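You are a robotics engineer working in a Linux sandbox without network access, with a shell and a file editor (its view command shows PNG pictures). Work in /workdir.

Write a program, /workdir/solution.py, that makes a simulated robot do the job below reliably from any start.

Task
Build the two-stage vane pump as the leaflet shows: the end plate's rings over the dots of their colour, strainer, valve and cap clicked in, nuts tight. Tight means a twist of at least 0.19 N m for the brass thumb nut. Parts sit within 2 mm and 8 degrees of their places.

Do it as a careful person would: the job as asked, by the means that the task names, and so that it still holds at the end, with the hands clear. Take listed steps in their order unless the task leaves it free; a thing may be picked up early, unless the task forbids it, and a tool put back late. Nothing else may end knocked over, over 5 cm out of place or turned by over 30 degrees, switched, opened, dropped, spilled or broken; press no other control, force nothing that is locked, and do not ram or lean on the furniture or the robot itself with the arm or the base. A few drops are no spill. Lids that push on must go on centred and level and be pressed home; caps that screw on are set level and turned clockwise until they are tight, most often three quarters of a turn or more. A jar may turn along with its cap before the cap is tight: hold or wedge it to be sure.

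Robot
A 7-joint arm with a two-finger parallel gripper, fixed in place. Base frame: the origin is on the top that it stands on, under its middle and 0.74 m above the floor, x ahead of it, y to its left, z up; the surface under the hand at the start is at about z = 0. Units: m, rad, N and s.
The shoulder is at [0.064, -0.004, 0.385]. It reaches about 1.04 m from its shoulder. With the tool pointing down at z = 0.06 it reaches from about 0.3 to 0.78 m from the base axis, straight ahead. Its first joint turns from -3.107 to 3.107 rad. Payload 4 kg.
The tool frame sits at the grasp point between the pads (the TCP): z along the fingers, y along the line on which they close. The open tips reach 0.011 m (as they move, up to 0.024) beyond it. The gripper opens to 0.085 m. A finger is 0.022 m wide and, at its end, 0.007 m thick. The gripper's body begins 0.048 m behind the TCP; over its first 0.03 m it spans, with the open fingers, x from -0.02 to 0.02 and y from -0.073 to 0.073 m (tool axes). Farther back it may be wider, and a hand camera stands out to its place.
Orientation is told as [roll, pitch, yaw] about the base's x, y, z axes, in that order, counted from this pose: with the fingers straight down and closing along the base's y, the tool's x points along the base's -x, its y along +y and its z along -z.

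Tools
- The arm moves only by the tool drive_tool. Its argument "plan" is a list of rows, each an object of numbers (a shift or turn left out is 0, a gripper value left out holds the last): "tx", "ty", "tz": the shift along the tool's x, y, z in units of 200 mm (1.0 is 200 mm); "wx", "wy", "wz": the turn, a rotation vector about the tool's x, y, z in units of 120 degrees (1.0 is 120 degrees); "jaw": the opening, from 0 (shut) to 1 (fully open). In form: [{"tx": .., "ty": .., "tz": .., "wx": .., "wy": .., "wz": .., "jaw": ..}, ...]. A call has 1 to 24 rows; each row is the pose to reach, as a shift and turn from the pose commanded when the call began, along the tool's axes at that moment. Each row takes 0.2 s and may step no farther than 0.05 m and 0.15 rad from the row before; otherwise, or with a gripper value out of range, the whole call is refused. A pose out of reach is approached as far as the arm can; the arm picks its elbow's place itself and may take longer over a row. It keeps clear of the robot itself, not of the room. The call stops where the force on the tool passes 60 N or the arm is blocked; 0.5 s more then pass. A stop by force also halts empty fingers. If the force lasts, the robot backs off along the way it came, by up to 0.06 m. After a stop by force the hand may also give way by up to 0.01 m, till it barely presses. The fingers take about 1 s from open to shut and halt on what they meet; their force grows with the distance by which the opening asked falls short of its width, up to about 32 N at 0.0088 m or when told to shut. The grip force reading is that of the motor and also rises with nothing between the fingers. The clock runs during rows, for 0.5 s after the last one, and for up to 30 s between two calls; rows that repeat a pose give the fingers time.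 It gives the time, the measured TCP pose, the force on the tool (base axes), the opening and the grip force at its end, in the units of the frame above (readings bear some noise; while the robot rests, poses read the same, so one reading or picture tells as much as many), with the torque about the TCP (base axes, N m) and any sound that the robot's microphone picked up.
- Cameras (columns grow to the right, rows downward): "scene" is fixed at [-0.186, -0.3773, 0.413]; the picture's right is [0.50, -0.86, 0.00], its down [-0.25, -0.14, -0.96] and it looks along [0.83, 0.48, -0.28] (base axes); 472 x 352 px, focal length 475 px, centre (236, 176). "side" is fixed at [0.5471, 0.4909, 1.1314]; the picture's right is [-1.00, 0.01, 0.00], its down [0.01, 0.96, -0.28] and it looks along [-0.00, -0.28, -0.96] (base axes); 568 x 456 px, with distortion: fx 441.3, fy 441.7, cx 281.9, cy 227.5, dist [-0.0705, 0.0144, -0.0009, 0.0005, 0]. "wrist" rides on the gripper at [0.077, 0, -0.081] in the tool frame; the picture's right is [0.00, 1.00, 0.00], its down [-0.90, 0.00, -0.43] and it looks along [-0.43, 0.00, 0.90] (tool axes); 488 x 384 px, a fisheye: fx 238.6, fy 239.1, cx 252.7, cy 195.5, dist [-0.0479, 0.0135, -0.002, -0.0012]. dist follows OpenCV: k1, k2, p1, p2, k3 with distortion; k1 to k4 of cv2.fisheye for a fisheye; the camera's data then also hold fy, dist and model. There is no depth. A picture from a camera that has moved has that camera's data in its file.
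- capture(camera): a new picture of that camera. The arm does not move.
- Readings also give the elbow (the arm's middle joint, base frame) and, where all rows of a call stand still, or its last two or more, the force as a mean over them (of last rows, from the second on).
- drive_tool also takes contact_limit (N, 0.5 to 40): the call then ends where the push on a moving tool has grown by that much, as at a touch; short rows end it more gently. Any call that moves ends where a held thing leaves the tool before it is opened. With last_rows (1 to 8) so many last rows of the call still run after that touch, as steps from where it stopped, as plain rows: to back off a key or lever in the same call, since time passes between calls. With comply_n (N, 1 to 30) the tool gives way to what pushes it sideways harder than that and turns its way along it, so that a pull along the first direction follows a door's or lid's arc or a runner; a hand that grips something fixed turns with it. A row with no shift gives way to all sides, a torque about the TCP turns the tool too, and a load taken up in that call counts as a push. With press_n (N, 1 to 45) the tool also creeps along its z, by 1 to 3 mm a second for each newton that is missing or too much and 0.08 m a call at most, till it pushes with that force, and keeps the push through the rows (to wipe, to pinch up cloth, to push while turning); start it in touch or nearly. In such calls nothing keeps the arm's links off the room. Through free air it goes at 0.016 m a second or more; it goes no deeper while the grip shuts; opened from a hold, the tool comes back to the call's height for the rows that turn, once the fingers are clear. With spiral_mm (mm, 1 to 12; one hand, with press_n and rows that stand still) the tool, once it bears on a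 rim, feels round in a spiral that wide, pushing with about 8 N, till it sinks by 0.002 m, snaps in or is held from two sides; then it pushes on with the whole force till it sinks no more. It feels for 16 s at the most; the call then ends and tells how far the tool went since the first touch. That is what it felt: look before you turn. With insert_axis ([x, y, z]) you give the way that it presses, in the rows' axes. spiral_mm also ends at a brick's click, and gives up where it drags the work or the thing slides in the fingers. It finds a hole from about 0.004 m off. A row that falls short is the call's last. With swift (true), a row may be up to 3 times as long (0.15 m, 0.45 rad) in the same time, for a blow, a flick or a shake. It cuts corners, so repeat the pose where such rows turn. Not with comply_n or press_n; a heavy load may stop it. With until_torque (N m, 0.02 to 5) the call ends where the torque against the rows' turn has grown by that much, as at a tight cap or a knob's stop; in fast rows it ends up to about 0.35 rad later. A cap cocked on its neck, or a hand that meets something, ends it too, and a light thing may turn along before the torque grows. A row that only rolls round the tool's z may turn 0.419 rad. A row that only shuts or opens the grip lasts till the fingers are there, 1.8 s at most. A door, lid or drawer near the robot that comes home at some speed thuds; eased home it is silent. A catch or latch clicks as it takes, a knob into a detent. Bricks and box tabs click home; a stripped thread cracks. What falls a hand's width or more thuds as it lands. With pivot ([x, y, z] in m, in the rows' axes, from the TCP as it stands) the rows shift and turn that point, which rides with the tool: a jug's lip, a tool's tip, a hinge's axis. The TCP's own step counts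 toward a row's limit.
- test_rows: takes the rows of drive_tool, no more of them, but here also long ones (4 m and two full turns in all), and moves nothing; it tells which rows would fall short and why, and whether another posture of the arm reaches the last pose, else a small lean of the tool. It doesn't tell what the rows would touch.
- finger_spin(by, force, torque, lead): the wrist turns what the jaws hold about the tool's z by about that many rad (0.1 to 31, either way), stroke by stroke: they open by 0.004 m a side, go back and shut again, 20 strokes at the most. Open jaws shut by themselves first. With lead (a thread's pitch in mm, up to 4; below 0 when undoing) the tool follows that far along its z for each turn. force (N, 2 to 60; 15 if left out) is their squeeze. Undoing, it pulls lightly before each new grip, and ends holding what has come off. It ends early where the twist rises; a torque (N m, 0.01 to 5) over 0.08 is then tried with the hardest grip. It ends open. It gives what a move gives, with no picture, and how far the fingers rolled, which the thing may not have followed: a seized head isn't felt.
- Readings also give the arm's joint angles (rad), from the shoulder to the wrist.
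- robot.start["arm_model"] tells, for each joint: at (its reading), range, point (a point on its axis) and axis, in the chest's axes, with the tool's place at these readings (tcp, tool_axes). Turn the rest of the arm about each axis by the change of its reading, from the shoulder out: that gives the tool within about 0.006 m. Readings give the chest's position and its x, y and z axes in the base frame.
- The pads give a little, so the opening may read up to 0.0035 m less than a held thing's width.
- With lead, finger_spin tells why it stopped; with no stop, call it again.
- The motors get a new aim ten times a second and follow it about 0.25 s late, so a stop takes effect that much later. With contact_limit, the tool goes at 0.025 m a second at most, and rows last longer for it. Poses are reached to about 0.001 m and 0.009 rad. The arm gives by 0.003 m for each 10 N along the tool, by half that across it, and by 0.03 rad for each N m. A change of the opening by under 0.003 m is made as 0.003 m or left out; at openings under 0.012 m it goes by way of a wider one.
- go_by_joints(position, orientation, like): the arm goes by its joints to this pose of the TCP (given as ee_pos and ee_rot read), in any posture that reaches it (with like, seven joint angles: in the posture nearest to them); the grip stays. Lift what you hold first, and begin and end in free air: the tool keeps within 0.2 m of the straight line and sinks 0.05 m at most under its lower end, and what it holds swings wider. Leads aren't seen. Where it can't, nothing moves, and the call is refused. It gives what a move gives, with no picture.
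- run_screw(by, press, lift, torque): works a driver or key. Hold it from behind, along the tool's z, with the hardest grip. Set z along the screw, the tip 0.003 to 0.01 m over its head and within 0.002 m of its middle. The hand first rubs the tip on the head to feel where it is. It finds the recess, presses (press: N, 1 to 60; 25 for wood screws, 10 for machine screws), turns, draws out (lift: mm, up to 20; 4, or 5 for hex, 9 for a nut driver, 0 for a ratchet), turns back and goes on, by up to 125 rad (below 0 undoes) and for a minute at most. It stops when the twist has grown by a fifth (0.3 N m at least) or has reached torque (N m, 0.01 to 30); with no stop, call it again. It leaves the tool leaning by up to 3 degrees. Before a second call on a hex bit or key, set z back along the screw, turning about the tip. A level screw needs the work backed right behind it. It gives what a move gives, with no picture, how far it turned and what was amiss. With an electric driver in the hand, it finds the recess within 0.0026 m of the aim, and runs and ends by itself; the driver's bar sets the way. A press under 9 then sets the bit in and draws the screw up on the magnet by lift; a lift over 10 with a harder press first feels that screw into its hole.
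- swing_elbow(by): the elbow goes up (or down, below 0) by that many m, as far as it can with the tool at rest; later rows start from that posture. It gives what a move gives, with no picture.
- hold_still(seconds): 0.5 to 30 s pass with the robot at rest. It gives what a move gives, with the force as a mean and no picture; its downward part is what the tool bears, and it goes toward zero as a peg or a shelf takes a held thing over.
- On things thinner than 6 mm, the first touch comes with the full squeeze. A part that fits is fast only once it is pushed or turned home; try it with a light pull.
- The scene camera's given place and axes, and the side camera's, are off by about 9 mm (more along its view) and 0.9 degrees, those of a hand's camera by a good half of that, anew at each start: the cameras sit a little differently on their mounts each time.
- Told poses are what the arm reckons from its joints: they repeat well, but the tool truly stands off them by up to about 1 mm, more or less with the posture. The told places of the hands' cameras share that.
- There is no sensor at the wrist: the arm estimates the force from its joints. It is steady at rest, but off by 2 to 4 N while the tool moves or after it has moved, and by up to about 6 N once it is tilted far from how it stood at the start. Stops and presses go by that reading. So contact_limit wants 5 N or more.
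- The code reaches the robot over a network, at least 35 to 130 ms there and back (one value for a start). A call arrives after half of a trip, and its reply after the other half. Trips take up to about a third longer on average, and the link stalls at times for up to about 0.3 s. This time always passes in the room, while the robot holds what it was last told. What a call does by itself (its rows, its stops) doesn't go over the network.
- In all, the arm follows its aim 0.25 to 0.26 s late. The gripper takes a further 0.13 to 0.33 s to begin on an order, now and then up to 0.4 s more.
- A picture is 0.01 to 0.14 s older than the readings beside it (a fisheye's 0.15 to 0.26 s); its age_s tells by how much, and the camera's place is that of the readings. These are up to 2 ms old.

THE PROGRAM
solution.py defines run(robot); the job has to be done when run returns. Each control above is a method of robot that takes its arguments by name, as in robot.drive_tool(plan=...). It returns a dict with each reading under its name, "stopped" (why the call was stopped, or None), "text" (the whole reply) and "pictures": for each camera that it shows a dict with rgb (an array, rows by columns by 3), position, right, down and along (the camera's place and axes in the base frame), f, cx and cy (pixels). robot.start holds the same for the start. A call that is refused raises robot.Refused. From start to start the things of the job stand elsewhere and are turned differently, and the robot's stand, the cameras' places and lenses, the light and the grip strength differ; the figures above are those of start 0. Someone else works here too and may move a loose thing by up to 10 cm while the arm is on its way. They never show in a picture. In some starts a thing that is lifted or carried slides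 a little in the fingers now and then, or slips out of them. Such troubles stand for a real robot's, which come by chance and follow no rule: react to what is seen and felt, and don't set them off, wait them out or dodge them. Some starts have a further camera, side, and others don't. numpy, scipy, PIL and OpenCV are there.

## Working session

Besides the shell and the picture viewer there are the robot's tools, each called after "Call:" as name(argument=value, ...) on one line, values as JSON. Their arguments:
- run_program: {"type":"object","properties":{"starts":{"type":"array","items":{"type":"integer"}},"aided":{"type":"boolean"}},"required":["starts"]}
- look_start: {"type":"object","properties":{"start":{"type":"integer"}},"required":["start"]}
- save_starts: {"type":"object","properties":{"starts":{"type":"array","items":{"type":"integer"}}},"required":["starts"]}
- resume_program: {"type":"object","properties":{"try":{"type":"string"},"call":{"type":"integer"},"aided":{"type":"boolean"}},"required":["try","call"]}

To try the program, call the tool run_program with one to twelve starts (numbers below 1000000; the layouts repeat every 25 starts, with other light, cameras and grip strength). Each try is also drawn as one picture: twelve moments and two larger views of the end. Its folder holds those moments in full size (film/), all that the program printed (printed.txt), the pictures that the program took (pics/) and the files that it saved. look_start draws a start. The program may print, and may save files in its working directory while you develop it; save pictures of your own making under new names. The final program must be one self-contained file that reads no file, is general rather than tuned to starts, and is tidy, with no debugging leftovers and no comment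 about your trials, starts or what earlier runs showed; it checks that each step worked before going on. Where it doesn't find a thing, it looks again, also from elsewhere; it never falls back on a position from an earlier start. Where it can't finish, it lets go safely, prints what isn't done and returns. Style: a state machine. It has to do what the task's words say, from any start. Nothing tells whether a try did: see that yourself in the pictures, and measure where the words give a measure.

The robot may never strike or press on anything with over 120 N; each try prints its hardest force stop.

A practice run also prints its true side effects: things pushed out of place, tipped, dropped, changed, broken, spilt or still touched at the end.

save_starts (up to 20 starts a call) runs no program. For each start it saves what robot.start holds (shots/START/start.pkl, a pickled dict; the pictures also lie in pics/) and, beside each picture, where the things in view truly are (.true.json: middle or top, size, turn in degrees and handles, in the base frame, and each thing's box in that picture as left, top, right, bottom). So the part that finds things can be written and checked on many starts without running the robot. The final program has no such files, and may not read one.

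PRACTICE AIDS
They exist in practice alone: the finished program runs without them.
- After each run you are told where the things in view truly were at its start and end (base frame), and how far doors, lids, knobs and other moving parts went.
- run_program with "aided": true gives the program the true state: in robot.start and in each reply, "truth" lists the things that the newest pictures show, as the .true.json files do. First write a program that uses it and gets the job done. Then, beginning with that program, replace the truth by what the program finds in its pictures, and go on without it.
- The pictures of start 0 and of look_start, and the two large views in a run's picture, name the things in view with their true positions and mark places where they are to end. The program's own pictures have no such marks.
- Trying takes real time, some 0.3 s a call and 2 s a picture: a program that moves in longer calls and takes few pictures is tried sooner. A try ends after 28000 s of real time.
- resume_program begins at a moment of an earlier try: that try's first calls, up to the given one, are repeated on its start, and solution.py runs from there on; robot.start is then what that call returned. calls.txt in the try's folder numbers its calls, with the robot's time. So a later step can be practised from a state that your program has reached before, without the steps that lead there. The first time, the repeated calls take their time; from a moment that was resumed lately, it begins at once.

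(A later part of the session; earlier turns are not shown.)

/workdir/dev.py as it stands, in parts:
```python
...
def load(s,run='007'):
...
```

Call:
run_program(starts=[123,124,125,126,127,128,129,130,131,132], aided=false)

```text
start 123: the program ran to its end; ended at 1746 s after 737 calls; force stops 0; side effects: none; picture: runs/054_start123/film.png
truly, at the start (base frame, m): tall stator middle [0.891, -0.249, 0.015], turned 24.0 degrees; tall rotor middle [0.74, -0.3, 0.015], turned -50.0 degrees; tall vane middle [0.76, -0.203, 0.023], turned 170.0 degrees; tall vane middle [0.73, -0.198, 0.023], turned 170.0 degrees; middle plate middle [0.324, -0.262, 0.016], turned 170.0 degrees; short stator middle [0.793, -0.526, 0.009], turned -59.0 degrees; short rotor middle [0.586, -0.076, 0.009], turned 51.0 degrees; short vane middle [0.897, -0.442, 0.009], turned -3.0 degrees; short vane middle [0.438, -0.223, 0.009], turned 122.0 degrees; end plate middle [0.309, -0.351, 0.017], turned 170.0 degrees; steel spacer middle [0.201, -0.257, 0.008], turned 108.0 degrees; steel spacer middle [0.263, -0.111, 0.008], turned -74.0 degrees; inlet strainer middle [0.718, -0.097, 0.009], turned 128.0 degrees; exhaust valve middle [0.453, -0.369, 0.009], turned -128.0 degrees; shaft cap middle [0.551, -0.154, 0.009], turned -151.0 degrees; brass thumb nut middle [0.544, -0.334, 0.007], turned 138.0 degrees
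truly, at the end (base frame, m): tall stator middle [0.54, -0.25, 0.053], turned 0.0 degrees; tall rotor middle [0.54, -0.247, 0.053], turned 0.0 degrees; tall vane middle [0.525, -0.247, 0.053], turned 178.0 degrees; tall vane middle [0.555, -0.248, 0.053], turned 180.0 degrees; middle plate middle [0.54, -0.25, 0.072], turned 180.0 degrees; short stator middle [0.54, -0.25, 0.085], turned 180.0 degrees; short rotor middle [0.54, -0.248, 0.085], turned 0.0 degrees; short vane middle [0.525, -0.248, 0.085], turned 0.0 degrees; short vane middle [0.555, -0.248, 0.085], turned -180.0 degrees; end plate middle [0.54, -0.25, 0.099], turned 180.0 degrees; steel spacer middle [0.494, -0.25, 0.112], turned 168.0 degrees; steel spacer middle [0.586, -0.25, 0.112], turned -44.0 degrees; inlet strainer middle [0.566, -0.25, 0.107], turned 56.0 degrees; exhaust valve middle [0.514, -0.25, 0.107], turned 11.0 degrees; shaft cap middle [0.54, -0.25, 0.108], turned -124.0 degrees; brass thumb nut middle [0.586, -0.25, 0.127], turned 154.0 degrees
approach: the tall rotor isn't where it was
bring: the arm was stopped on its way

start 124: the program ran to its end; ended at 2185 s after 919 calls; force stops 0; side effects: none; picture: runs/054_start124/film.png
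truly, at the start (base frame, m): tall stator middle [0.703, 0.295, 0.015], turned 45.0 degrees; tall rotor middle [0.624, 0.145, 0.015], turned 84.0 degrees; tall vane middle [0.526, 0.441, 0.023], turned -126.0 degrees; tall vane middle [0.508, 0.416, 0.023], turned -126.0 degrees; middle plate middle [0.374, 0.044, 0.016], turned -127.0 degrees; short stator middle [0.562, 0.556, 0.009], turned -122.0 degrees; short rotor middle [0.366, 0.263, 0.009], turned 119.0 degrees; short vane middle [0.444, 0.296, 0.009], turned -31.0 degrees; end plate middle [0.446, -0.009, 0.017], turned -127.0 degrees; steel spacer middle [0.488, 0.127, 0.008], turned -26.0 degrees; steel spacer middle [0.166, 0.075, 0.008], turned 165.0 degrees; inlet strainer middle [0.592, 0.049, 0.009], turned -89.0 degrees; exhaust valve middle [0.314, 0.333, 0.009], turned -4.0 degrees; shaft cap middle [0.235, 0.317, 0.009], turned -97.0 degrees; brass thumb nut middle [0.432, -0.15, 0.007], turned 107.0 degrees; brass thumb nut middle [0.249, -0.046, 0.007], turned 152.0 degrees
truly, at the end (base frame, m): tall stator middle [0.488, 0.204, 0.053], turned 45.0 degrees; tall vane middle [0.475, 0.196, 0.053], turned -136.0 degrees; tall vane middle [0.497, 0.217, 0.053], turned -135.0 degrees; middle plate middle [0.488, 0.205, 0.072], turned -135.0 degrees; short stator middle [0.488, 0.205, 0.085], turned -135.0 degrees; short rotor middle [0.486, 0.207, 0.085], turned 45.0 degrees; short vane middle [0.497, 0.217, 0.085], turned -135.0 degrees; end plate middle [0.488, 0.205, 0.099], turned -135.0 degrees; steel spacer middle [0.455, 0.172, 0.112], turned -134.0 degrees; inlet strainer middle [0.506, 0.224, 0.107], turned -120.0 degrees; exhaust valve middle [0.47, 0.187, 0.107], turned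 81.0 degrees; shaft cap middle [0.488, 0.205, 0.108], turned 71.0 degrees; brass thumb nut middle [0.455, 0.172, 0.127], turned 133.0 degrees; brass thumb nut middle [0.52, 0.237, 0.127], turned 175.0 degrees; valve holder middle [0.311, 0.127, 0.006], turned -135.0 degrees; plate rest middle [0.41, 0.017, 0.006], turned -127.0 degrees
approach: the tall rotor isn't where it was
grasp: the fingers haven't got the tall vane
make_room: the cap can't be grasped
push_home: the cap doesn't click in

start 125: the program ran to its end; ended at 1450 s after 605 calls; force stops 0; side effects: none; picture: runs/054_start125/film.png
truly, at the start (base frame, m): tall stator middle [0.772, 0.382, 0.015], turned 166.0 degrees; tall rotor middle [0.649, 0.14, 0.015], turned -121.0 degrees; tall vane middle [0.63, 0.384, 0.023], turned -111.0 degrees; tall vane middle [0.619, 0.356, 0.023], turned -111.0 degrees; middle plate middle [0.381, 0.013, 0.016], turned -124.0 degrees; short stator middle [0.909, 0.308, 0.009], turned 86.0 degrees; short rotor middle [0.617, 0.498, 0.009], turned 35.0 degrees; short vane middle [0.562, 0.16, 0.017], turned -49.0 degrees; short vane middle [0.463, 0.371, 0.009], turned -9.0 degrees; end plate middle [0.456, -0.038, 0.017], turned -124.0 degrees; steel spacer middle [0.476, -0.25, 0.008], turned -95.0 degrees; steel spacer middle [0.645, 0.045, 0.008], turned 15.0 degrees; inlet strainer middle [0.388, -0.135, 0.009], turned 44.0 degrees; exhaust valve middle [0.438, 0.219, 0.009], turned -119.0 degrees; shaft cap middle [0.61, 0.078, 0.009], turned -180.0 degrees; brass thumb nut middle [0.347, 0.188, 0.007], turned 131.0 degrees
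truly, at the end (base frame, m): tall stator middle [0.523, 0.17, 0.053], turned -135.0 degrees; tall rotor middle [0.521, 0.172, 0.053], turned -135.0 degrees; middle plate middle [0.523, 0.17, 0.072], turned -135.0 degrees; short stator middle [0.523, 0.17, 0.085], turned 45.0 degrees; short rotor middle [0.521, 0.172, 0.085], turned 45.0 degrees; end plate middle [0.523, 0.17, 0.099], turned -135.0 degrees; steel spacer middle [0.491, 0.137, 0.112], turned -20.0 degrees; steel spacer middle [0.556, 0.203, 0.112], turned 59.0 degrees; inlet strainer middle [0.542, 0.188, 0.107], turned -126.0 degrees; exhaust valve middle [0.505, 0.152, 0.107], turned -102.0 degrees; shaft cap middle [0.523, 0.17, 0.108], turned -149.0 degrees; brass thumb nut middle [0.556, 0.202, 0.127], turned 108.0 degrees; brass thumb nut middle [0.491, 0.137, 0.127], turned 2.0 degrees; valve holder middle [0.346, 0.092, 0.006], turned -135.0 degrees; plate rest middle [0.419, -0.012, 0.006], turned -124.0 degrees; vane holder middle [0.613, 0.342, 0.007], turned -110.0 degrees

start 126: the program ran to its end; ended at 1575 s after 665 calls; force stops 0; side effects: none; picture: runs/054_start126/film.png
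truly, at the start (base frame, m): tall stator middle [0.64, 0.544, 0.015], turned 0.0 degrees; tall rotor middle [0.631, 0.126, 0.015], turned 123.0 degrees; tall vane middle [0.691, 0.379, 0.023], turned -152.0 degrees; tall vane middle [0.665, 0.365, 0.023], turned -152.0 degrees; middle plate middle [0.37, 0.07, 0.016], turned -141.0 degrees; short stator middle [0.851, 0.354, 0.009], turned 108.0 degrees; short rotor middle [0.511, 0.35, 0.009], turned -31.0 degrees; end plate middle [0.427, 0.001, 0.017], turned -141.0 degrees; steel spacer middle [0.427, 0.288, 0.008], turned -58.0 degrees; steel spacer middle [0.569, 0.145, 0.008], turned 97.0 degrees; inlet strainer middle [0.48, -0.118, 0.009], turned -126.0 degrees; exhaust valve middle [0.21, 0.004, 0.009], turned -160.0 degrees; shaft cap middle [0.541, 0.199, 0.017], turned -78.0 degrees; brass thumb nut middle [0.298, -0.094, 0.007], turned -60.0 degrees; brass thumb nut middle [0.266, -0.034, 0.007], turned -113.0 degrees; plate rest middle [0.398, 0.036, 0.006], turned -141.0 degrees
truly, at the end (base frame, m): tall stator middle [0.488, 0.205, 0.053], turned 45.0 degrees; tall rotor middle [0.487, 0.207, 0.053], turned -134.0 degrees; tall vane middle [0.477, 0.196, 0.053], turned -132.0 degrees; tall vane middle [0.497, 0.217, 0.053], turned -136.0 degrees; middle plate middle [0.488, 0.205, 0.072], turned -136.0 degrees; short stator middle [0.488, 0.205, 0.085], turned 45.0 degrees; short rotor middle [0.487, 0.207, 0.085], turned 45.0 degrees; end plate middle [0.488, 0.205, 0.099], turned -135.0 degrees; steel spacer middle [0.456, 0.172, 0.112], turned -46.0 degrees; steel spacer middle [0.521, 0.237, 0.112], turned 127.0 degrees; inlet strainer middle [0.507, 0.223, 0.107], turned -62.0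 degrees; exhaust valve middle [0.47, 0.186, 0.107], turned -126.0 degrees; shaft cap middle [0.488, 0.205, 0.108], turned -3.0 degrees; brass thumb nut middle [0.455, 0.172, 0.127], turned -29.0 degrees; brass thumb nut middle [0.52, 0.237, 0.127], turned -97.0 degrees; valve holder middle [0.311, 0.127, 0.006], turned -135.0 degrees

start 127: the program ran to its end; ended at 1533 s after 616 calls; force stops 0; side effects: none; picture: runs/054_start127/film.png
truly, at the start (base frame, m): tall stator middle [0.482, 0.46, 0.015], turned -129.0 degrees; tall rotor middle [0.383, 0.15, 0.015], turned 18.0 degrees; tall vane middle [0.561, 0.334, 0.023], turned -127.0 degrees; tall vane middle [0.543, 0.31, 0.023], turned -127.0 degrees; middle plate middle [0.359, -0.017, 0.016], turned -145.0 degrees; short stator middle [0.677, 0.4, 0.009], turned -132.0 degrees; short rotor middle [0.683, 0.089, 0.009], turned -27.0 degrees; short vane middle [0.52, 0.049, 0.009], turned 117.0 degrees; end plate middle [0.411, -0.091, 0.017], turned -145.0 degrees; steel spacer middle [0.267, 0.196, 0.008], turned -75.0 degrees; steel spacer middle [0.54, 0.076, 0.008], turned 7.0 degrees; inlet strainer middle [0.47, 0.328, 0.009], turned -62.0 degrees; exhaust valve middle [0.484, -0.032, 0.009], turned -33.0 degrees; shaft cap middle [0.421, 0.053, 0.014], turned 135.0 degrees; brass thumb nut middle [0.358, -0.222, 0.007], turned -150.0 degrees; brass thumb nut middle [0.249, -0.119, 0.007], turned -2.0 degrees
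truly, at the end (base frame, m): tall stator middle [0.488, 0.134, 0.053], turned -135.0 degrees; tall rotor middle [0.487, 0.136, 0.053], turned 45.0 degrees; tall vane middle [0.477, 0.126, 0.053], turned -135.0 degrees; tall vane middle [0.497, 0.146, 0.053], turned -135.0 degrees; middle plate middle [0.488, 0.134, 0.072], turned -135.0 degrees; short stator middle [0.488, 0.134, 0.085], turned -135.0 degrees; short rotor middle [0.487, 0.136, 0.085], turned 45.0 degrees; end plate middle [0.488, 0.134, 0.099], turned -135.0 degrees; steel spacer middle [0.456, 0.102, 0.112], turned -76.0 degrees; steel spacer middle [0.521, 0.167, 0.112], turned 56.0 degrees; inlet strainer middle [0.507, 0.152, 0.107], turned -131.0 degrees; exhaust valve middle [0.47, 0.116, 0.107], turned 51.0 degrees; shaft cap middle [0.488, 0.134, 0.108], turned 15.0 degrees; brass thumb nut middle [0.455, 0.102, 0.127], turned -113.0 degrees; brass thumb nut middle [0.52, 0.167, 0.127], turned 37.0 degrees; valve holder middle [0.311, 0.057, 0.006], turned -135.0 degrees
grasp: the fingers haven't got the short rotor

start 128: the program ran to its end; ended at 1449 s after 618 calls; force stops 0; side effects: none; picture: runs/054_start128/film.png
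truly, at the start (base frame, m): tall stator middle [0.327, -0.657, 0.015], turned -38.0 degrees; tall rotor middle [0.518, -0.663, 0.015], turned 13.0 degrees; tall vane middle [0.427, -0.483, 0.023], turned 110.0 degrees; tall vane middle [0.416, -0.455, 0.023], turned 110.0 degrees; middle plate middle [0.083, -0.396, 0.016], turned 119.0 degrees; short stator middle [0.355, -0.815, 0.009], turned -140.0 degrees; short rotor middle [0.357, -0.534, 0.009], turned 7.0 degrees; short vane middle [0.177, -0.668, 0.009], turned -46.0 degrees; short vane middle [0.307, -0.42, 0.009], turned -36.0 degrees; end plate middle [0.005, -0.44, 0.017], turned 119.0 degrees; steel spacer middle [-0.095, -0.404, 0.008], turned -122.0 degrees; steel spacer middle [0.157, -0.467, 0.008], turned 84.0 degrees; inlet strainer middle [0.178, -0.603, 0.009], turned 2.0 degrees; exhaust valve middle [-0.167, -0.412, 0.009], turned 98.0 degrees; shaft cap middle [0.143, -0.635, 0.009], turned 163.0 degrees; brass thumb nut middle [0.093, -0.24, 0.007], turned -179.0 degrees
truly, at the end (base frame, m): tall stator middle [0.24, -0.523, 0.053], turned -45.0 degrees; tall rotor middle [0.242, -0.522, 0.053], turned -45.0 degrees; tall vane middle [0.232, -0.511, 0.053], turned 135.0 degrees; tall vane middle [0.252, -0.532, 0.053], turned 135.0 degrees; middle plate middle [0.24, -0.523, 0.072], turned 135.0 degrees; short stator middle [0.24, -0.523, 0.085], turned -45.0 degrees; short rotor middle [0.242, -0.521, 0.085], turned -45.0 degrees; short vane middle [0.232, -0.512, 0.085], turned -45.0 degrees; short vane middle [0.252, -0.532, 0.085], turned -47.0 degrees; end plate middle [0.241, -0.524, 0.099], turned 135.0 degrees; steel spacer middle [0.208, -0.491, 0.112], turned -62.0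 degrees; steel spacer middle [0.273, -0.556, 0.112], turned 98.0 degrees; inlet strainer middle [0.259, -0.542, 0.107], turned 139.0 degrees; exhaust valve middle [0.222, -0.505, 0.107], turned 132.0 degrees; shaft cap middle [0.241, -0.524, 0.108], turned -151.0 degrees; brass thumb nut middle [0.208, -0.491, 0.127], turned 179.0 degrees
bring: the arm was stopped on its way

start 129: the program ran to its end; ended at 1452 s after 590 calls; force stops 0; side effects: none; picture: runs/054_start129/film.png
truly, at the start (base frame, m): tall stator middle [0.632, 0.171, 0.015], turned -40.0 degrees; tall rotor middle [0.545, 0.399, 0.015], turned 42.0 degrees; tall vane middle [0.634, 0.368, 0.023], turned -131.0 degrees; tall vane middle [0.614, 0.345, 0.023], turned -131.0 degrees; middle plate middle [0.357, -0.032, 0.016], turned -157.0 degrees; short stator middle [0.722, 0.499, 0.009], turned -72.0 degrees; short rotor middle [0.749, 0.17, 0.009], turned -80.0 degrees; short vane middle [0.38, 0.123, 0.009], turned -105.0 degrees; end plate middle [0.392, -0.114, 0.017], turned -157.0 degrees; steel spacer middle [0.444, 0.199, 0.008], turned -83.0 degrees; steel spacer middle [0.509, 0.005, 0.008], turned 72.0 degrees; inlet strainer middle [0.391, 0.161, 0.009], turned -11.0 degrees; exhaust valve middle [0.565, 0.07, 0.009], turned 84.0 degrees; shaft cap middle [0.427, 0.076, 0.017], turned 26.0 degrees; brass thumb nut middle [0.46, 0.013, 0.007], turned 56.0 degrees; brass thumb nut middle [0.293, -0.167, 0.007], turned 78.0 degrees
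truly, at the end (base frame, m): tall stator middle [0.488, 0.134, 0.053], turned 45.0 degrees; tall rotor middle [0.487, 0.136, 0.053], turned 45.0 degrees; middle plate middle [0.488, 0.134, 0.072], turned -135.0 degrees; short stator middle [0.488, 0.134, 0.085], turned -135.0 degrees; short rotor middle [0.486, 0.136, 0.085], turned -132.0 degrees; end plate middle [0.488, 0.134, 0.099], turned -135.0 degrees; steel spacer middle [0.52, 0.166, 0.112], turned -130.0 degrees; steel spacer middle [0.456, 0.102, 0.112], turned 118.0 degrees; inlet strainer middle [0.507, 0.153, 0.107], turned -120.0 degrees; exhaust valve middle [0.47, 0.116, 0.107], turned -119.0 degrees; shaft cap middle [0.488, 0.134, 0.108], turned 36.0 degrees; brass thumb nut middle [0.52, 0.167, 0.127], turned 38.0 degrees; brass thumb nut middle [0.455, 0.102, 0.127], turned 122.0 degrees; valve holder middle [0.311, 0.057, 0.006], turned -135.0 degrees; plate rest middle [0.374, -0.073, 0.006], turned -157.0 degrees; vane holder middle [0.606, 0.336, 0.007], turned -131.0 degrees

start 130: the program ran to its end; ended at 1588 s after 640 calls; force stops 0; side effects: none; picture: runs/054_start130/film.png
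truly, at the start (base frame, m): tall stator middle [0.635, 0.199, 0.015], turned -29.0 degrees; tall rotor middle [0.275, 0.233, 0.015], turned 172.0 degrees; tall vane middle [0.44, 0.312, 0.023], turned -129.0 degrees; tall vane middle [0.422, 0.289, 0.023], turned -129.0 degrees; middle plate middle [0.324, -0.067, 0.016], turned -132.0 degrees; short stator middle [0.475, 0.43, 0.009], turned 73.0 degrees; short rotor middle [0.547, 0.064, 0.009], turned 15.0 degrees; end plate middle [0.391, -0.127, 0.017], turned -132.0 degrees; steel spacer middle [0.525, -0.106, 0.008], turned 69.0 degrees; steel spacer middle [0.216, -0.112, 0.008], turned 148.0 degrees; inlet strainer middle [0.337, -0.323, 0.009], turned 17.0 degrees; exhaust valve middle [0.338, 0.137, 0.009], turned -110.0 degrees; shaft cap middle [0.46, 0.186, 0.01], turned -80.0 degrees; brass thumb nut middle [0.493, 0.032, 0.007], turned 130.0 degrees; brass thumb nut middle [0.168, -0.156, 0.007], turned 17.0 degrees; pump leaflet middle [0.708, -0.124, 0.133], turned -135.0 degrees
truly, at the end (base frame, m): tall stator middle [0.453, 0.099, 0.053], turned 45.0 degrees; tall rotor middle [0.451, 0.101, 0.053], turned -135.0 degrees; middle plate middle [0.453, 0.099, 0.072], turned -135.0 degrees; short stator middle [0.453, 0.099, 0.085], turned 45.0 degrees; short rotor middle [0.451, 0.101, 0.085], turned 45.0 degrees; end plate middle [0.452, 0.099, 0.099], turned -135.0 degrees; steel spacer middle [0.486, 0.132, 0.112], turned 128.0 degrees; steel spacer middle [0.42, 0.067, 0.112], turned -137.0 degrees; inlet strainer middle [0.471, 0.118, 0.107], turned -129.0 degrees; exhaust valve middle [0.434, 0.081, 0.107], turned -131.0 degrees; shaft cap middle [0.452, 0.099, 0.108], turned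 7.0 degrees; brass thumb nut middle [0.485, 0.131, 0.127], turned 157.0 degrees; brass thumb nut middle [0.42, 0.066, 0.127], turned 17.0 degrees; valve holder middle [0.276, 0.021, 0.006], turned -135.0 degrees; vane holder middle [0.412, 0.277, 0.007], turned -129.0 degrees; plate rest middle [0.358, -0.097, 0.006], turned -132.0 degrees
approach: the tall rotor isn't where it was

start 131: the program ran to its end; ended at 1495 s after 640 calls; force stops 0; side effects: none; picture: runs/054_start131/film.png
truly, at the start (base frame, m): tall stator middle [0.739, 0.202, 0.015], turned -40.0 degrees; tall rotor middle [0.499, 0.467, 0.015], turned -66.0 degrees; tall vane middle [0.485, 0.35, 0.023], turned -107.0 degrees; tall vane middle [0.476, 0.321, 0.023], turned -107.0 degrees; middle plate middle [0.359, -0.056, 0.016], turned -115.0 degrees; short stator middle [0.725, 0.348, 0.009], turned 143.0 degrees; short rotor middle [0.621, 0.301, 0.009], turned -11.0 degrees; short vane middle [0.561, 0.405, 0.009], turned -173.0 degrees; short vane middle [0.689, 0.302, 0.009], turned 45.0 degrees; end plate middle [0.44, -0.094, 0.017], turned -115.0 degrees; steel spacer middle [0.571, 0.077, 0.008], turned 149.0 degrees; steel spacer middle [0.319, 0.191, 0.008], turned -3.0 degrees; inlet strainer middle [0.688, 0.092, 0.009], turned -77.0 degrees; exhaust valve middle [0.603, 0.205, 0.009], turned -39.0 degrees; shaft cap middle [0.52, 0.208, 0.017], turned -144.0 degrees; brass thumb nut middle [0.37, 0.21, 0.007], turned -123.0 degrees
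truly, at the end (base frame, m): tall stator middle [0.488, 0.135, 0.053], turned 45.0 degrees; tall rotor middle [0.486, 0.136, 0.053], turned 45.0 degrees; tall vane middle [0.475, 0.126, 0.053], turned -135.0 degrees; tall vane middle [0.497, 0.147, 0.053], turned -135.0 degrees; middle plate middle [0.488, 0.135, 0.072], turned -135.0 degrees; short stator middle [0.488, 0.135, 0.085], turned -135.0 degrees; short rotor middle [0.486, 0.136, 0.085], turned 46.0 degrees; short vane middle [0.476, 0.126, 0.085], turned -135.0 degrees; short vane middle [0.497, 0.147, 0.085], turned 46.0 degrees; end plate middle [0.488, 0.134, 0.099], turned -135.0 degrees; steel spacer middle [0.521, 0.167, 0.112], turned 178.0 degrees; steel spacer middle [0.456, 0.102, 0.112], turned 12.0 degrees; inlet strainer middle [0.507, 0.153, 0.107], turned -118.0 degrees; exhaust valve middle [0.47, 0.116, 0.107], turned -162.0 degrees; shaft cap middle [0.488, 0.134, 0.108], turned -145.0 degrees; brass thumb nut middle [0.52, 0.167, 0.127], turned -163.0 degrees
grasp: the fingers haven't got the tall rotor

start 132: the program ran to its end; ended at 1396 s after 587 calls; force stops 0; side effects: none; picture: runs/054_start132/film.png
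truly, at the start (base frame, m): tall stator middle [0.742, 0.211, 0.015], turned -87.0 degrees; tall rotor middle [0.618, 0.108, 0.015], turned -3.0 degrees; tall vane middle [0.649, 0.346, 0.023], turned -113.0 degrees; tall vane middle [0.637, 0.319, 0.023], turned -113.0 degrees; middle plate middle [0.381, 0.02, 0.016], turned -129.0 degrees; short stator middle [0.835, 0.313, 0.009], turned -168.0 degrees; short rotor middle [0.671, 0.473, 0.009], turned -171.0 degrees; short vane middle [0.488, 0.051, 0.009], turned -75.0 degrees; short vane middle [0.548, 0.068, 0.009], turned 10.0 degrees; end plate middle [0.451, -0.037, 0.017], turned -129.0 degrees; steel spacer middle [0.467, -0.145, 0.008], turned 99.0 degrees; steel spacer middle [0.321, -0.151, 0.008], turned 69.0 degrees; inlet strainer middle [0.431, 0.223, 0.009], turned 118.0 degrees; exhaust valve middle [0.263, -0.011, 0.009], turned -21.0 degrees; shaft cap middle [0.375, -0.103, 0.009], turned -123.0 degrees; brass thumb nut middle [0.295, -0.062, 0.007], turned 68.0 degrees
truly, at the end (base frame, m): tall stator middle [0.524, 0.169, 0.053], turned -135.0 degrees; tall rotor middle [0.522, 0.171, 0.053], turned 45.0 degrees; tall vane middle [0.511, 0.16, 0.053], turned -135.0 degrees; tall vane middle [0.532, 0.181, 0.053], turned -132.0 degrees; middle plate middle [0.524, 0.169, 0.072], turned -135.0 degrees; short stator middle [0.523, 0.169, 0.085], turned -135.0 degrees; short rotor middle [0.522, 0.171, 0.085], turned -135.0 degrees; short vane middle [0.532, 0.181, 0.085], turned 45.0 degrees; end plate middle [0.524, 0.169, 0.099], turned -135.0 degrees; steel spacer middle [0.556, 0.202, 0.112], turned 159.0 degrees; steel spacer middle [0.491, 0.137, 0.112], turned 144.0 degrees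; inlet strainer middle [0.542, 0.188, 0.107], turned -72.0 degrees; exhaust valve middle [0.505, 0.151, 0.107], turned 57.0 degrees; shaft cap middle [0.524, 0.169, 0.108], turned -63.0 degrees; brass thumb nut middle [0.491, 0.137, 0.127], turned 88.0 degrees; brass thumb nut middle [0.556, 0.202, 0.127], turned -141.0 degrees
```

```bash
cd /workdir; ls runs/054_start124; cat runs/054_start124/printed.txt; grep -n -i -E "heard|snap|click" runs/054_start124/calls.txt | cut -c1-220 | head -20; head -3 runs/054_start124/calls.txt | cut -c1-300
```

```text
calls.txt
film
film.png
pics
printed.txt
solution.py
approach: the tall rotor isn't where it was
grasp: the fingers haven't got the tall vane
make_room: the cap can't be grasped
push_home: the cap doesn't click in
1 1.0 s drive_tool
2 1.0 s capture
3 6.1 s go_by_joints
```

View /workdir/runs/054_start124/film.png

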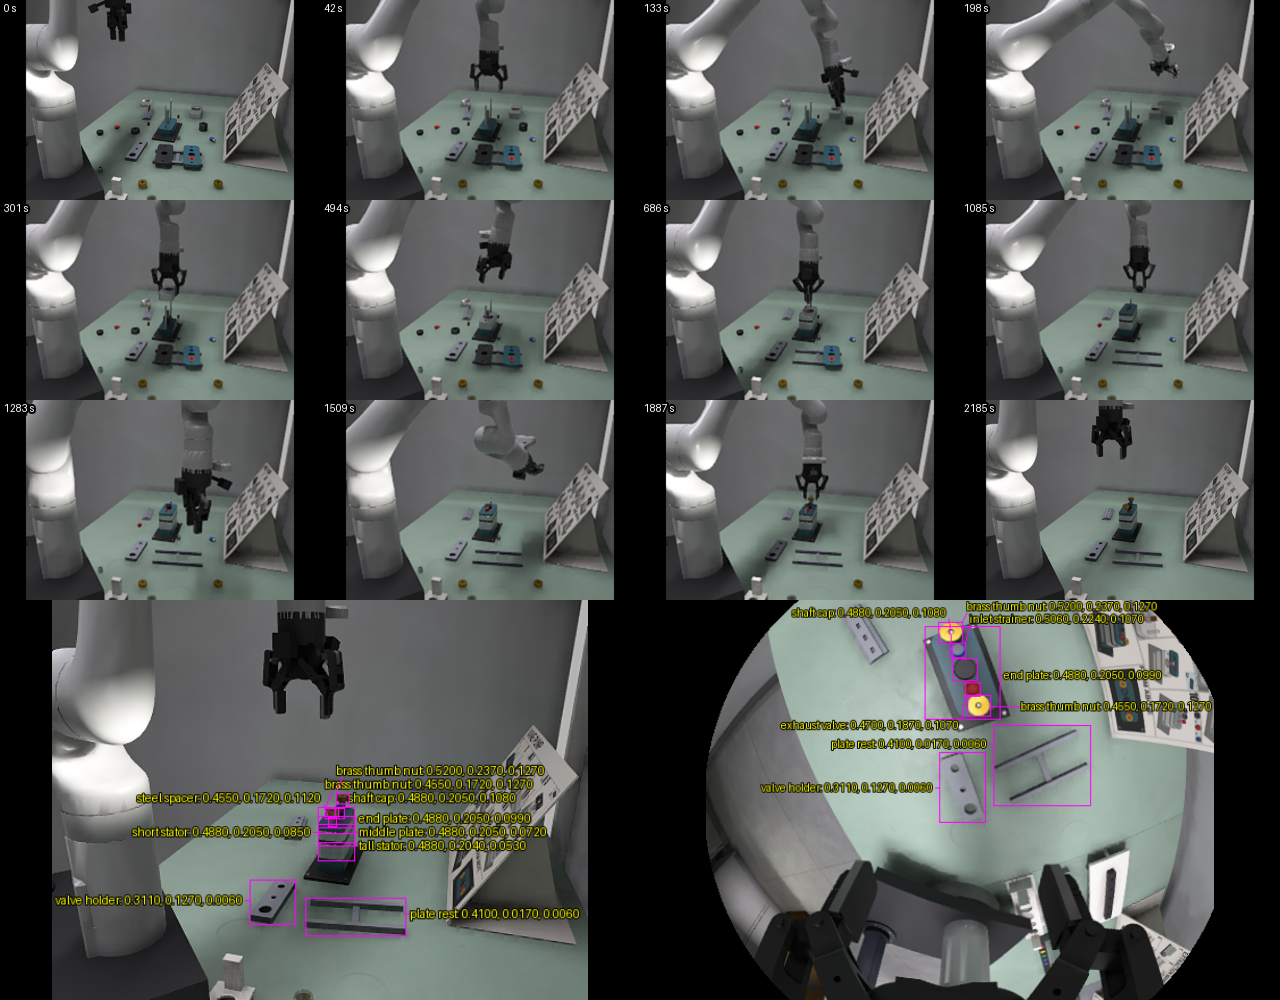

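```bash
cd /workdir/runs/054_start124; awk '$2>=880 && $2<=1480' calls.txt | awk '{printf "%s:%s%s ", $1, $2, ($4=="drive_tool"?"d":$4=="capture"?"C":$4=="go_by_joints"?"J":$4)}' | fold -w 200; echo; ls pics | wc -l; ls pics | sed -n '1,5p'; ls film
```

```text
469:895.7d 470:906.3J 471:907.7d 472:908.7d 473:908.8C 474:911.1d 475:912.4d 476:913.8d 477:914.8d 478:916.0d 479:919.4d 480:924.8d 481:930.2d 482:931.1d 483:932.7d 484:933.7d 485:933.7C 486:935.0d 48
7:936.5d 488:937.7d 489:938.6d 490:969.9d 491:974.9J 492:976.6J 493:977.6d 494:978.6d 495:978.6C 496:980.9d 497:981.7d 498:982.5d 499:983.2d 500:984.0d 501:985.4d 502:986.8d 503:988.0d 504:989.1d 505:
991.8d 506:996.0d 507:997.0d 508:997.0C 509:998.3d 510:999.9d 511:1001.0d 512:1002.2d 513:1026.9d 514:1029.5J 515:1030.5d 516:1030.5C 517:1032.9d 518:1034.2d 519:1036.1d 520:1037.1d 521:1038.2d 522:10
40.3d 523:1041.3d 524:1041.4C 525:1042.6d 526:1044.4d 527:1045.6d 528:1046.5d 529:1053.4d 530:1059.2J 531:1060.4d 532:1061.6d 533:1062.6d 534:1062.7C 535:1065.0d 536:1066.4d 537:1067.8d 538:1068.7d 53
9:1069.9d 540:1079.9J 541:1085.3d 542:1089.2d 543:1090.2d 544:1090.3C 545:1091.5d 546:1093.3d 547:1094.4d 548:1095.4d 549:1099.7d 550:1103.3J 551:1108.5J 552:1109.5d 553:1109.6C 554:1113.6d 555:1114.4
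d 556:1115.4d 557:1115.5C 558:1117.8d 559:1119.4d 560:1120.7d 561:1121.9d 562:1123.1d 563:1129.7d 564:1132.2d 565:1137.9J 566:1140.2d 567:1141.2d 568:1141.3C 569:1142.5d 570:1144.1d 571:1145.3d 572:11
46.2d 573:1148.0d 574:1149.4d 575:1154.9J 576:1155.9d 577:1155.9C 578:1158.3d 579:1159.0d 580:1160.6d 581:1162.0d 582:1163.2d 583:1164.3d 584:1166.2d 585:1169.5d 586:1170.5d 587:1170.5C 588:1172.0d 58
9:1172.8d 590:1173.5d 591:1174.3d 592:1175.1d 593:1176.3d 594:1177.8d 595:1178.6d 596:1180.2d 597:1181.4d 598:1182.7d 599:1183.5d 600:1185.2d 601:1186.8d 602:1187.5d 603:1189.1d 604:1190.3d 605:1191.0
d 606:1193.0d 607:1199.4J 608:1200.3d 609:1200.4C 610:1206.1J 611:1207.0d 612:1207.1C 613:1213.1J 614:1214.0d 615:1214.1C 616:1220.1J 617:1221.1d 618:1221.2C 619:1223.7J 620:1224.7d 621:1224.7C 622:12
26.6d 623:1227.6d 624:1227.7C 625:1229.3d 626:1230.3d 627:1230.4C 628:1232.9J 629:1233.9d 630:1233.9C 631:1236.5J 632:1237.5d 633:1237.5C 634:1240.2J 635:1241.2d 636:1241.2C 637:1244.3J 638:1245.3d 63
9:1245.3C 640:1247.5J 641:1248.5d 642:1248.5C 643:1250.4J 644:1251.3d 645:1251.5C 646:1283.1d 647:1286.5J 648:1287.4d 649:1287.5C 650:1289.9d 651:1291.2d 652:1292.6d 653:1293.8d 654:1294.9d 655:1299.7
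d 656:1301.1d 657:1307.7J 658:1311.5d 659:1312.5d 660:1312.5C 661:1313.8d 662:1315.5d 663:1316.7d 664:1317.7d 665:1321.9d 666:1324.1d 667:1330.8J 668:1334.1J 669:1335.1d 670:1335.2C 671:1337.5d 672:13
38.8d 673:1340.2d 674:1341.2d 675:1342.4d 676:1348.8d 677:1355.4J 678:1356.3d 679:1356.4C 680:1357.6d 681:1359.2d 682:1360.3d 683:1361.5d 684:1362.9d 685:1365.8d 686:1371.6J 687:1372.6d 688:1372.7C 68
9:1375.0d 690:1375.8d 691:1376.6d 692:1377.4d 693:1378.2d 694:1379.8d 695:1381.2d 696:1382.3d 697:1383.6d 698:1385.4d 699:1388.6d 700:1389.6d 701:1389.6C 702:1391.0d 703:1391.8d 704:1392.6d 705:1393.3
d 706:1394.1d 707:1395.5d 708:1397.1d 709:1397.9d 710:1399.7d 711:1400.8d 712:1402.4d 713:1403.4d 714:1403.5C 715:1411.9d 716:1413.8d 717:1417.3J 718:1418.3d 719:1418.4C 720:1420.8d 721:1421.5d 722:14
23.1d 723:1424.5d 724:1425.7d 725:1426.8d 726:1432.5d 727:1436.0d 728:1437.0d 729:1437.0C 730:1438.3d 731:1439.1d 732:1441.0d 733:1442.2d 734:1443.3d 735:1444.9d 736:1453.6J 737:1454.5d 738:1455.5d 73
9:1455.6C 740:1457.9d 741:1458.7d 742:1460.2d 743:1461.8d 744:1463.0d 745:1464.2d 746:1465.9d 747:1468.7d 748:1469.7d 749:1469.7C 750:1471.1d 751:1471.9d 752:1473.2d 753:1474.8d 754:1475.5d 755:1476.9
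d 756:1478.1d 757:1480.0d 
318
000_scene.json
000_scene.png
000_side.json
000_side.png
000_wrist.json
00_0s.png
01_42s.png
02_133s.png
03_198s.png
04_301s.png
05_494s.png
06_686s.png
07_1085s.png
08_1283s.png
09_1509s.png
10_1887s.png
11_2185s.png
```

```bash
cd /workdir/runs/054_start124; ls pics | grep png | tr '\n' ' ' | cut -c1-1500; echo; cat pics/$(ls pics | grep json | sed -n 100p)
```

```text
000_scene.png 000_side.png 000_wrist.png 002_wrist.png 006_wrist.png 010_wrist.png 014_wrist.png 018_wrist.png 023_wrist.png 028_wrist.png 031_wrist.png 035_wrist.png 040_wrist.png 043_wrist.png 047_wrist.png 050_wrist.png 054_wrist.png 057_wrist.png 061_wrist.png 064_wrist.png 068_wrist.png 071_wrist.png 076_wrist.png 080_wrist.png 084_wrist.png 087_wrist.png 095_wrist.png 098_wrist.png 102_wrist.png 106_wrist.png 110_wrist.png 113_wrist.png 116_wrist.png 119_wrist.png 123_wrist.png 126_wrist.png 129_wrist.png 133_wrist.png 136_wrist.png 142_wrist.png 153_wrist.png 162_wrist.png 167_wrist.png 177_wrist.png 189_wrist.png 194_wrist.png 207_wrist.png 210_wrist.png 213_wrist.png 218_wrist.png 221_wrist.png 224_wrist.png 227_wrist.png 230_wrist.png 233_wrist.png 237_wrist.png 240_wrist.png 243_wrist.png 246_wrist.png 252_wrist.png 262_wrist.png 270_wrist.png 273_wrist.png 276_wrist.png 280_wrist.png 284_wrist.png 295_wrist.png 304_wrist.png 307_wrist.png 310_wrist.png 314_wrist.png 318_wrist.png 327_wrist.png 339_wrist.png 344_wrist.png 353_wrist.png 361_wrist.png 366_wrist.png 376_wrist.png 388_wrist.png 393_wrist.png 404_wrist.png 415_wrist.png 420_wrist.png 431_wrist.png 442_wrist.png 447_wrist.png 456_wrist.png 468_wrist.png 475_wrist.png 478_wrist.png 481_wrist.png 484_wrist.png 487_wrist.png 490_wrist.png 493_wrist.png 497_wrist.png 500_wrist.png 503_wrist.png 506_wrist.png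 509_wrist.png 512_wrist.png 518_wrist.png 530_wrist.png 541_wrist.png 554_wrist.png 563_wrist.png 571

{"position": [0.6181, 0.0778, 0.2844], "right": [0.133, -0.9911, 0.0029], "down": [-0.975, -0.1303, 0.1798], "along": [-0.1777, -0.0267, -0.9837], "f": 238.6, "cx": 252.7, "cy": 195.5, "fy": 239.1, "dist": [-0.0479, 0.0135, -0.002, -0.0012], "model": "fisheye", "age_s": 0.238}
```

```bash
cd /workdir; cat > seq.py <<'E'
import sys,glob,cv2,numpy as np
run,lo,hi=sys.argv[1],float(sys.argv[2]),float(sys.argv[3])
caps=[l.split() for l in open(f'runs/{run}/calls.txt') if 'capture' in l]
pics=sorted((p for p in glob.glob(f'runs/{run}/pics/*_wrist.png') if not p.endswith('/000_wrist.png')),key=lambda p:int(p.split('/')[-1].split('_')[0]))
print(len(caps),len(pics))
skip=set(map(int,sys.argv[4].split(','))) if len(sys.argv)>4 else set()
t=[]
for c,p in zip(caps,pics):
    if lo<=float(c[1])<=hi and int(c[0]) not in skip:
        im=cv2.imread(p)[20:340,90:410].copy(); cv2.putText(im,f'{c[0]} {c[1]}',(4,18),0,0.6,(0,255,255),2); t.append(im)
while len(t)%5: t.append(np.zeros_like(t[0]))
cv2.imwrite('v/seq.png',np.vstack([np.hstack(t[i:i+5]) for i in range(0,len(t),5)]))
E
python3 seq.py 054_start124 1085 1480 618,621,624,627,630,633,636,639,642,645
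```

```text
156 156
```

View /workdir/v/seq.png

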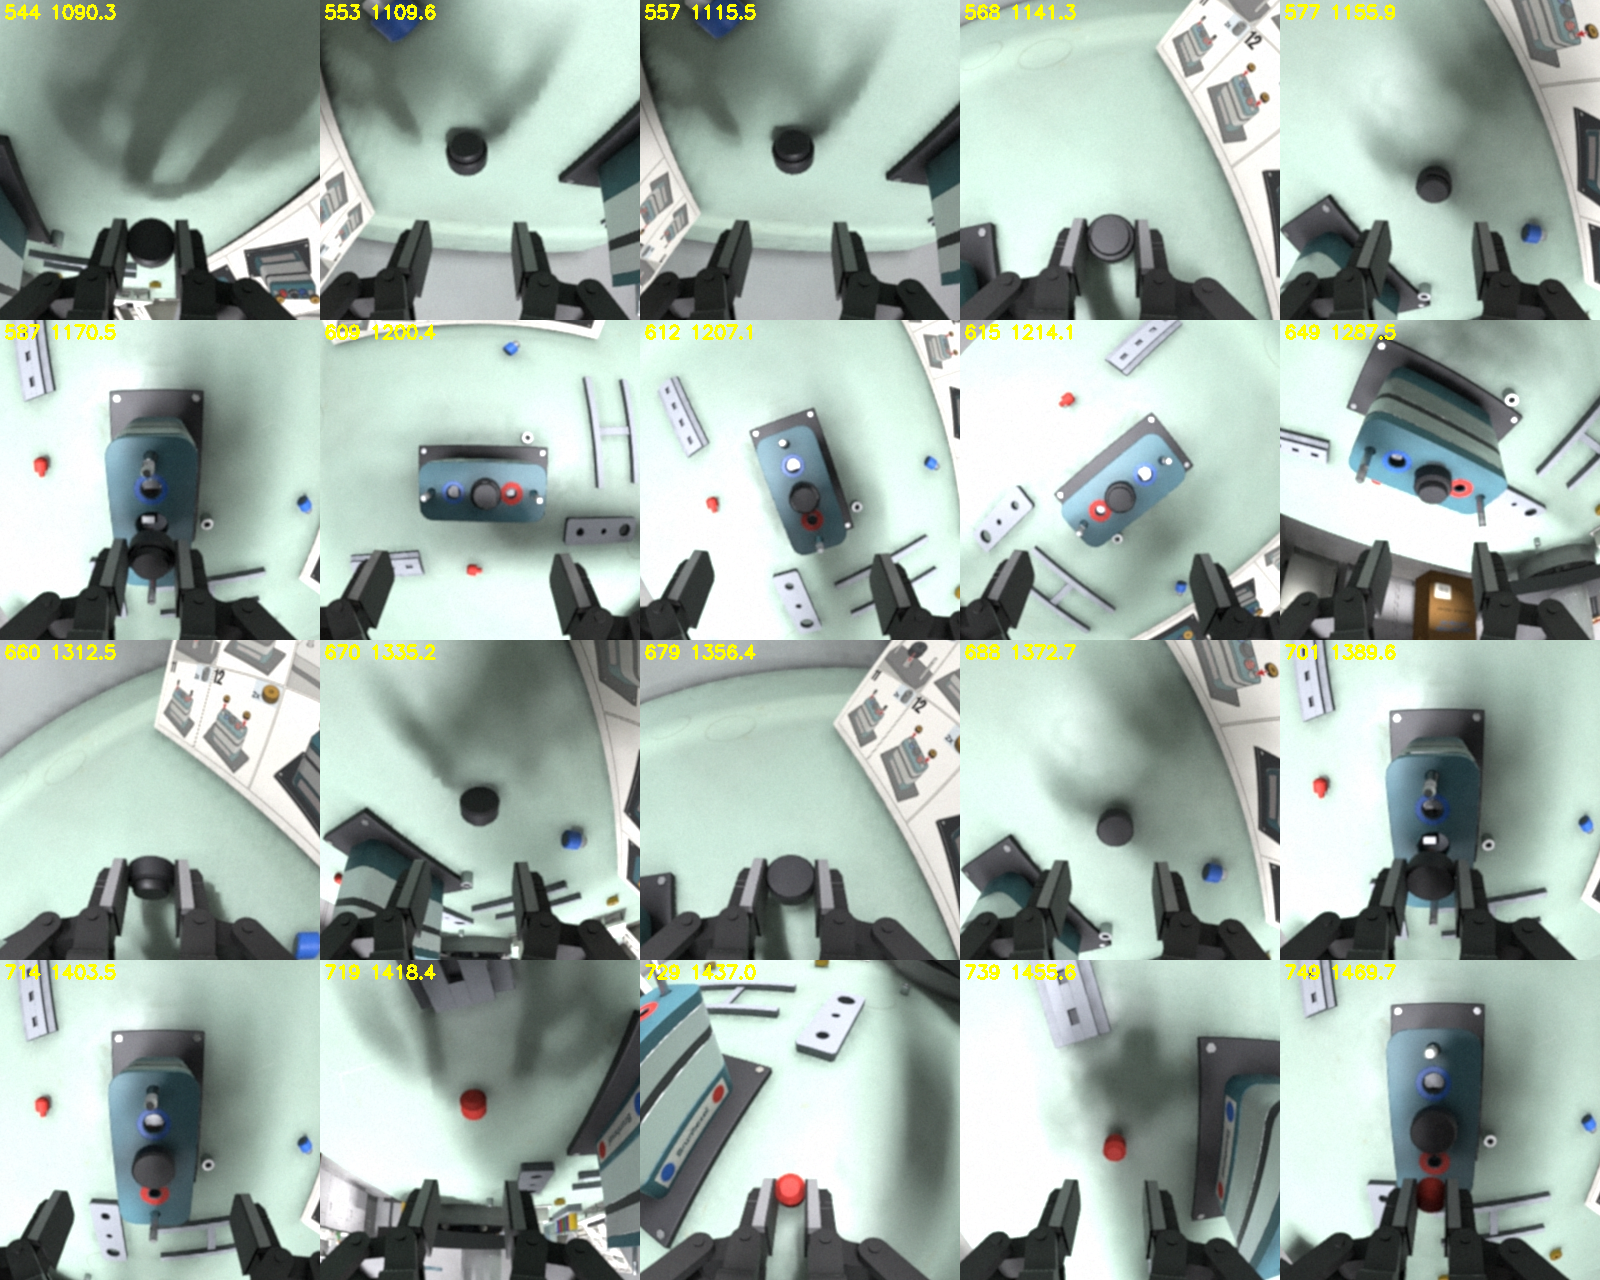

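```bash
cd /workdir; python3 seq.py 054_start124 640 1085 >/dev/null; cp v/seq.png v/seq_cap.png; python3 - <<'E'
import cv2
im=cv2.imread('/workdir/v/seq_cap.png'); print(im.shape)
cv2.imwrite('/workdir/v/seq_cap.png',cv2.resize(im,None,fx=0.8,fy=0.8,interpolation=cv2.INTER_AREA))
E
cat > ends.py <<'E'
import sys,glob,cv2,json,numpy as np
# for each run: the wrist pictures taken straight over the pump, cropped round it
bases={123:(0.54,-0.25),124:(0.488,0.205),125:(0.523,0.17),126:(0.488,0.205),127:(0.488,0.134),128:(0.24,-0.523),129:(0.488,0.134),130:(0.453,0.099),131:(0.488,0.135),132:(0.524,0.169)}
def proj(j,p):
    R=np.column_stack([j['right'],j['down'],j['along']]); c=R.T@(np.array(p)-j['position'])
    r=np.hypot(c[0],c[1]); a=np.arctan2(r,c[2]); d=j['dist']; s=a*(1+d[0]*a**2+d[1]*a**4+d[2]*a**6+d[3]*a**8)/r
    return j['cx']+j['f']*c[0]*s, j['cy']+j['fy']*c[1]*s, np.linalg.norm(c), a
def crop(p,j,pt,half,size):
    u,v,d,a=proj(j,pt); h=half*j['f']/d; k=size/(2*h)
    M=np.array([[k,0,size/2-k*u],[0,k,size/2-k*v]]); return cv2.warpAffine(cv2.imread(p),M,(size,size),flags=cv2.INTER_CUBIC)
if __name__=='__main__':
    rows=[]
    for s in map(int,sys.argv[1:]):
        b=bases[s]; pics=sorted(glob.glob(f'runs/054_start{s}/pics/*_wrist.png'),key=lambda p:int(p.split('/')[-1].split('_')[0]))
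        sel=[]
        for p in pics:
            j=json.load(open(p[:-3]+'json')); u,v,d,a=proj(j,(*b,0.08))
            if d<0.2 and a<0.6: sel.append((p,j))
        print(s,len(sel))
        t=[crop(p,j,(*b,0.08),0.04,100) for p,j in sel[:32]]
        t+= [np.zeros((100,100,3),np.uint8)]*(32-len(t))
        cv2.putText(t[0],str(s),(2,14),0,0.5,(0,255,255),2)
        rows+= [np.hstack(t[:16]),np.hstack(t[16:])]
    cv2.imwrite('v/ends.png',np.vstack(rows))
E
python3 ends.py 123 124 125 126 127
```

```text
(2240, 1600, 3)
123 27
124 29
125 29
126 30
127 27
```

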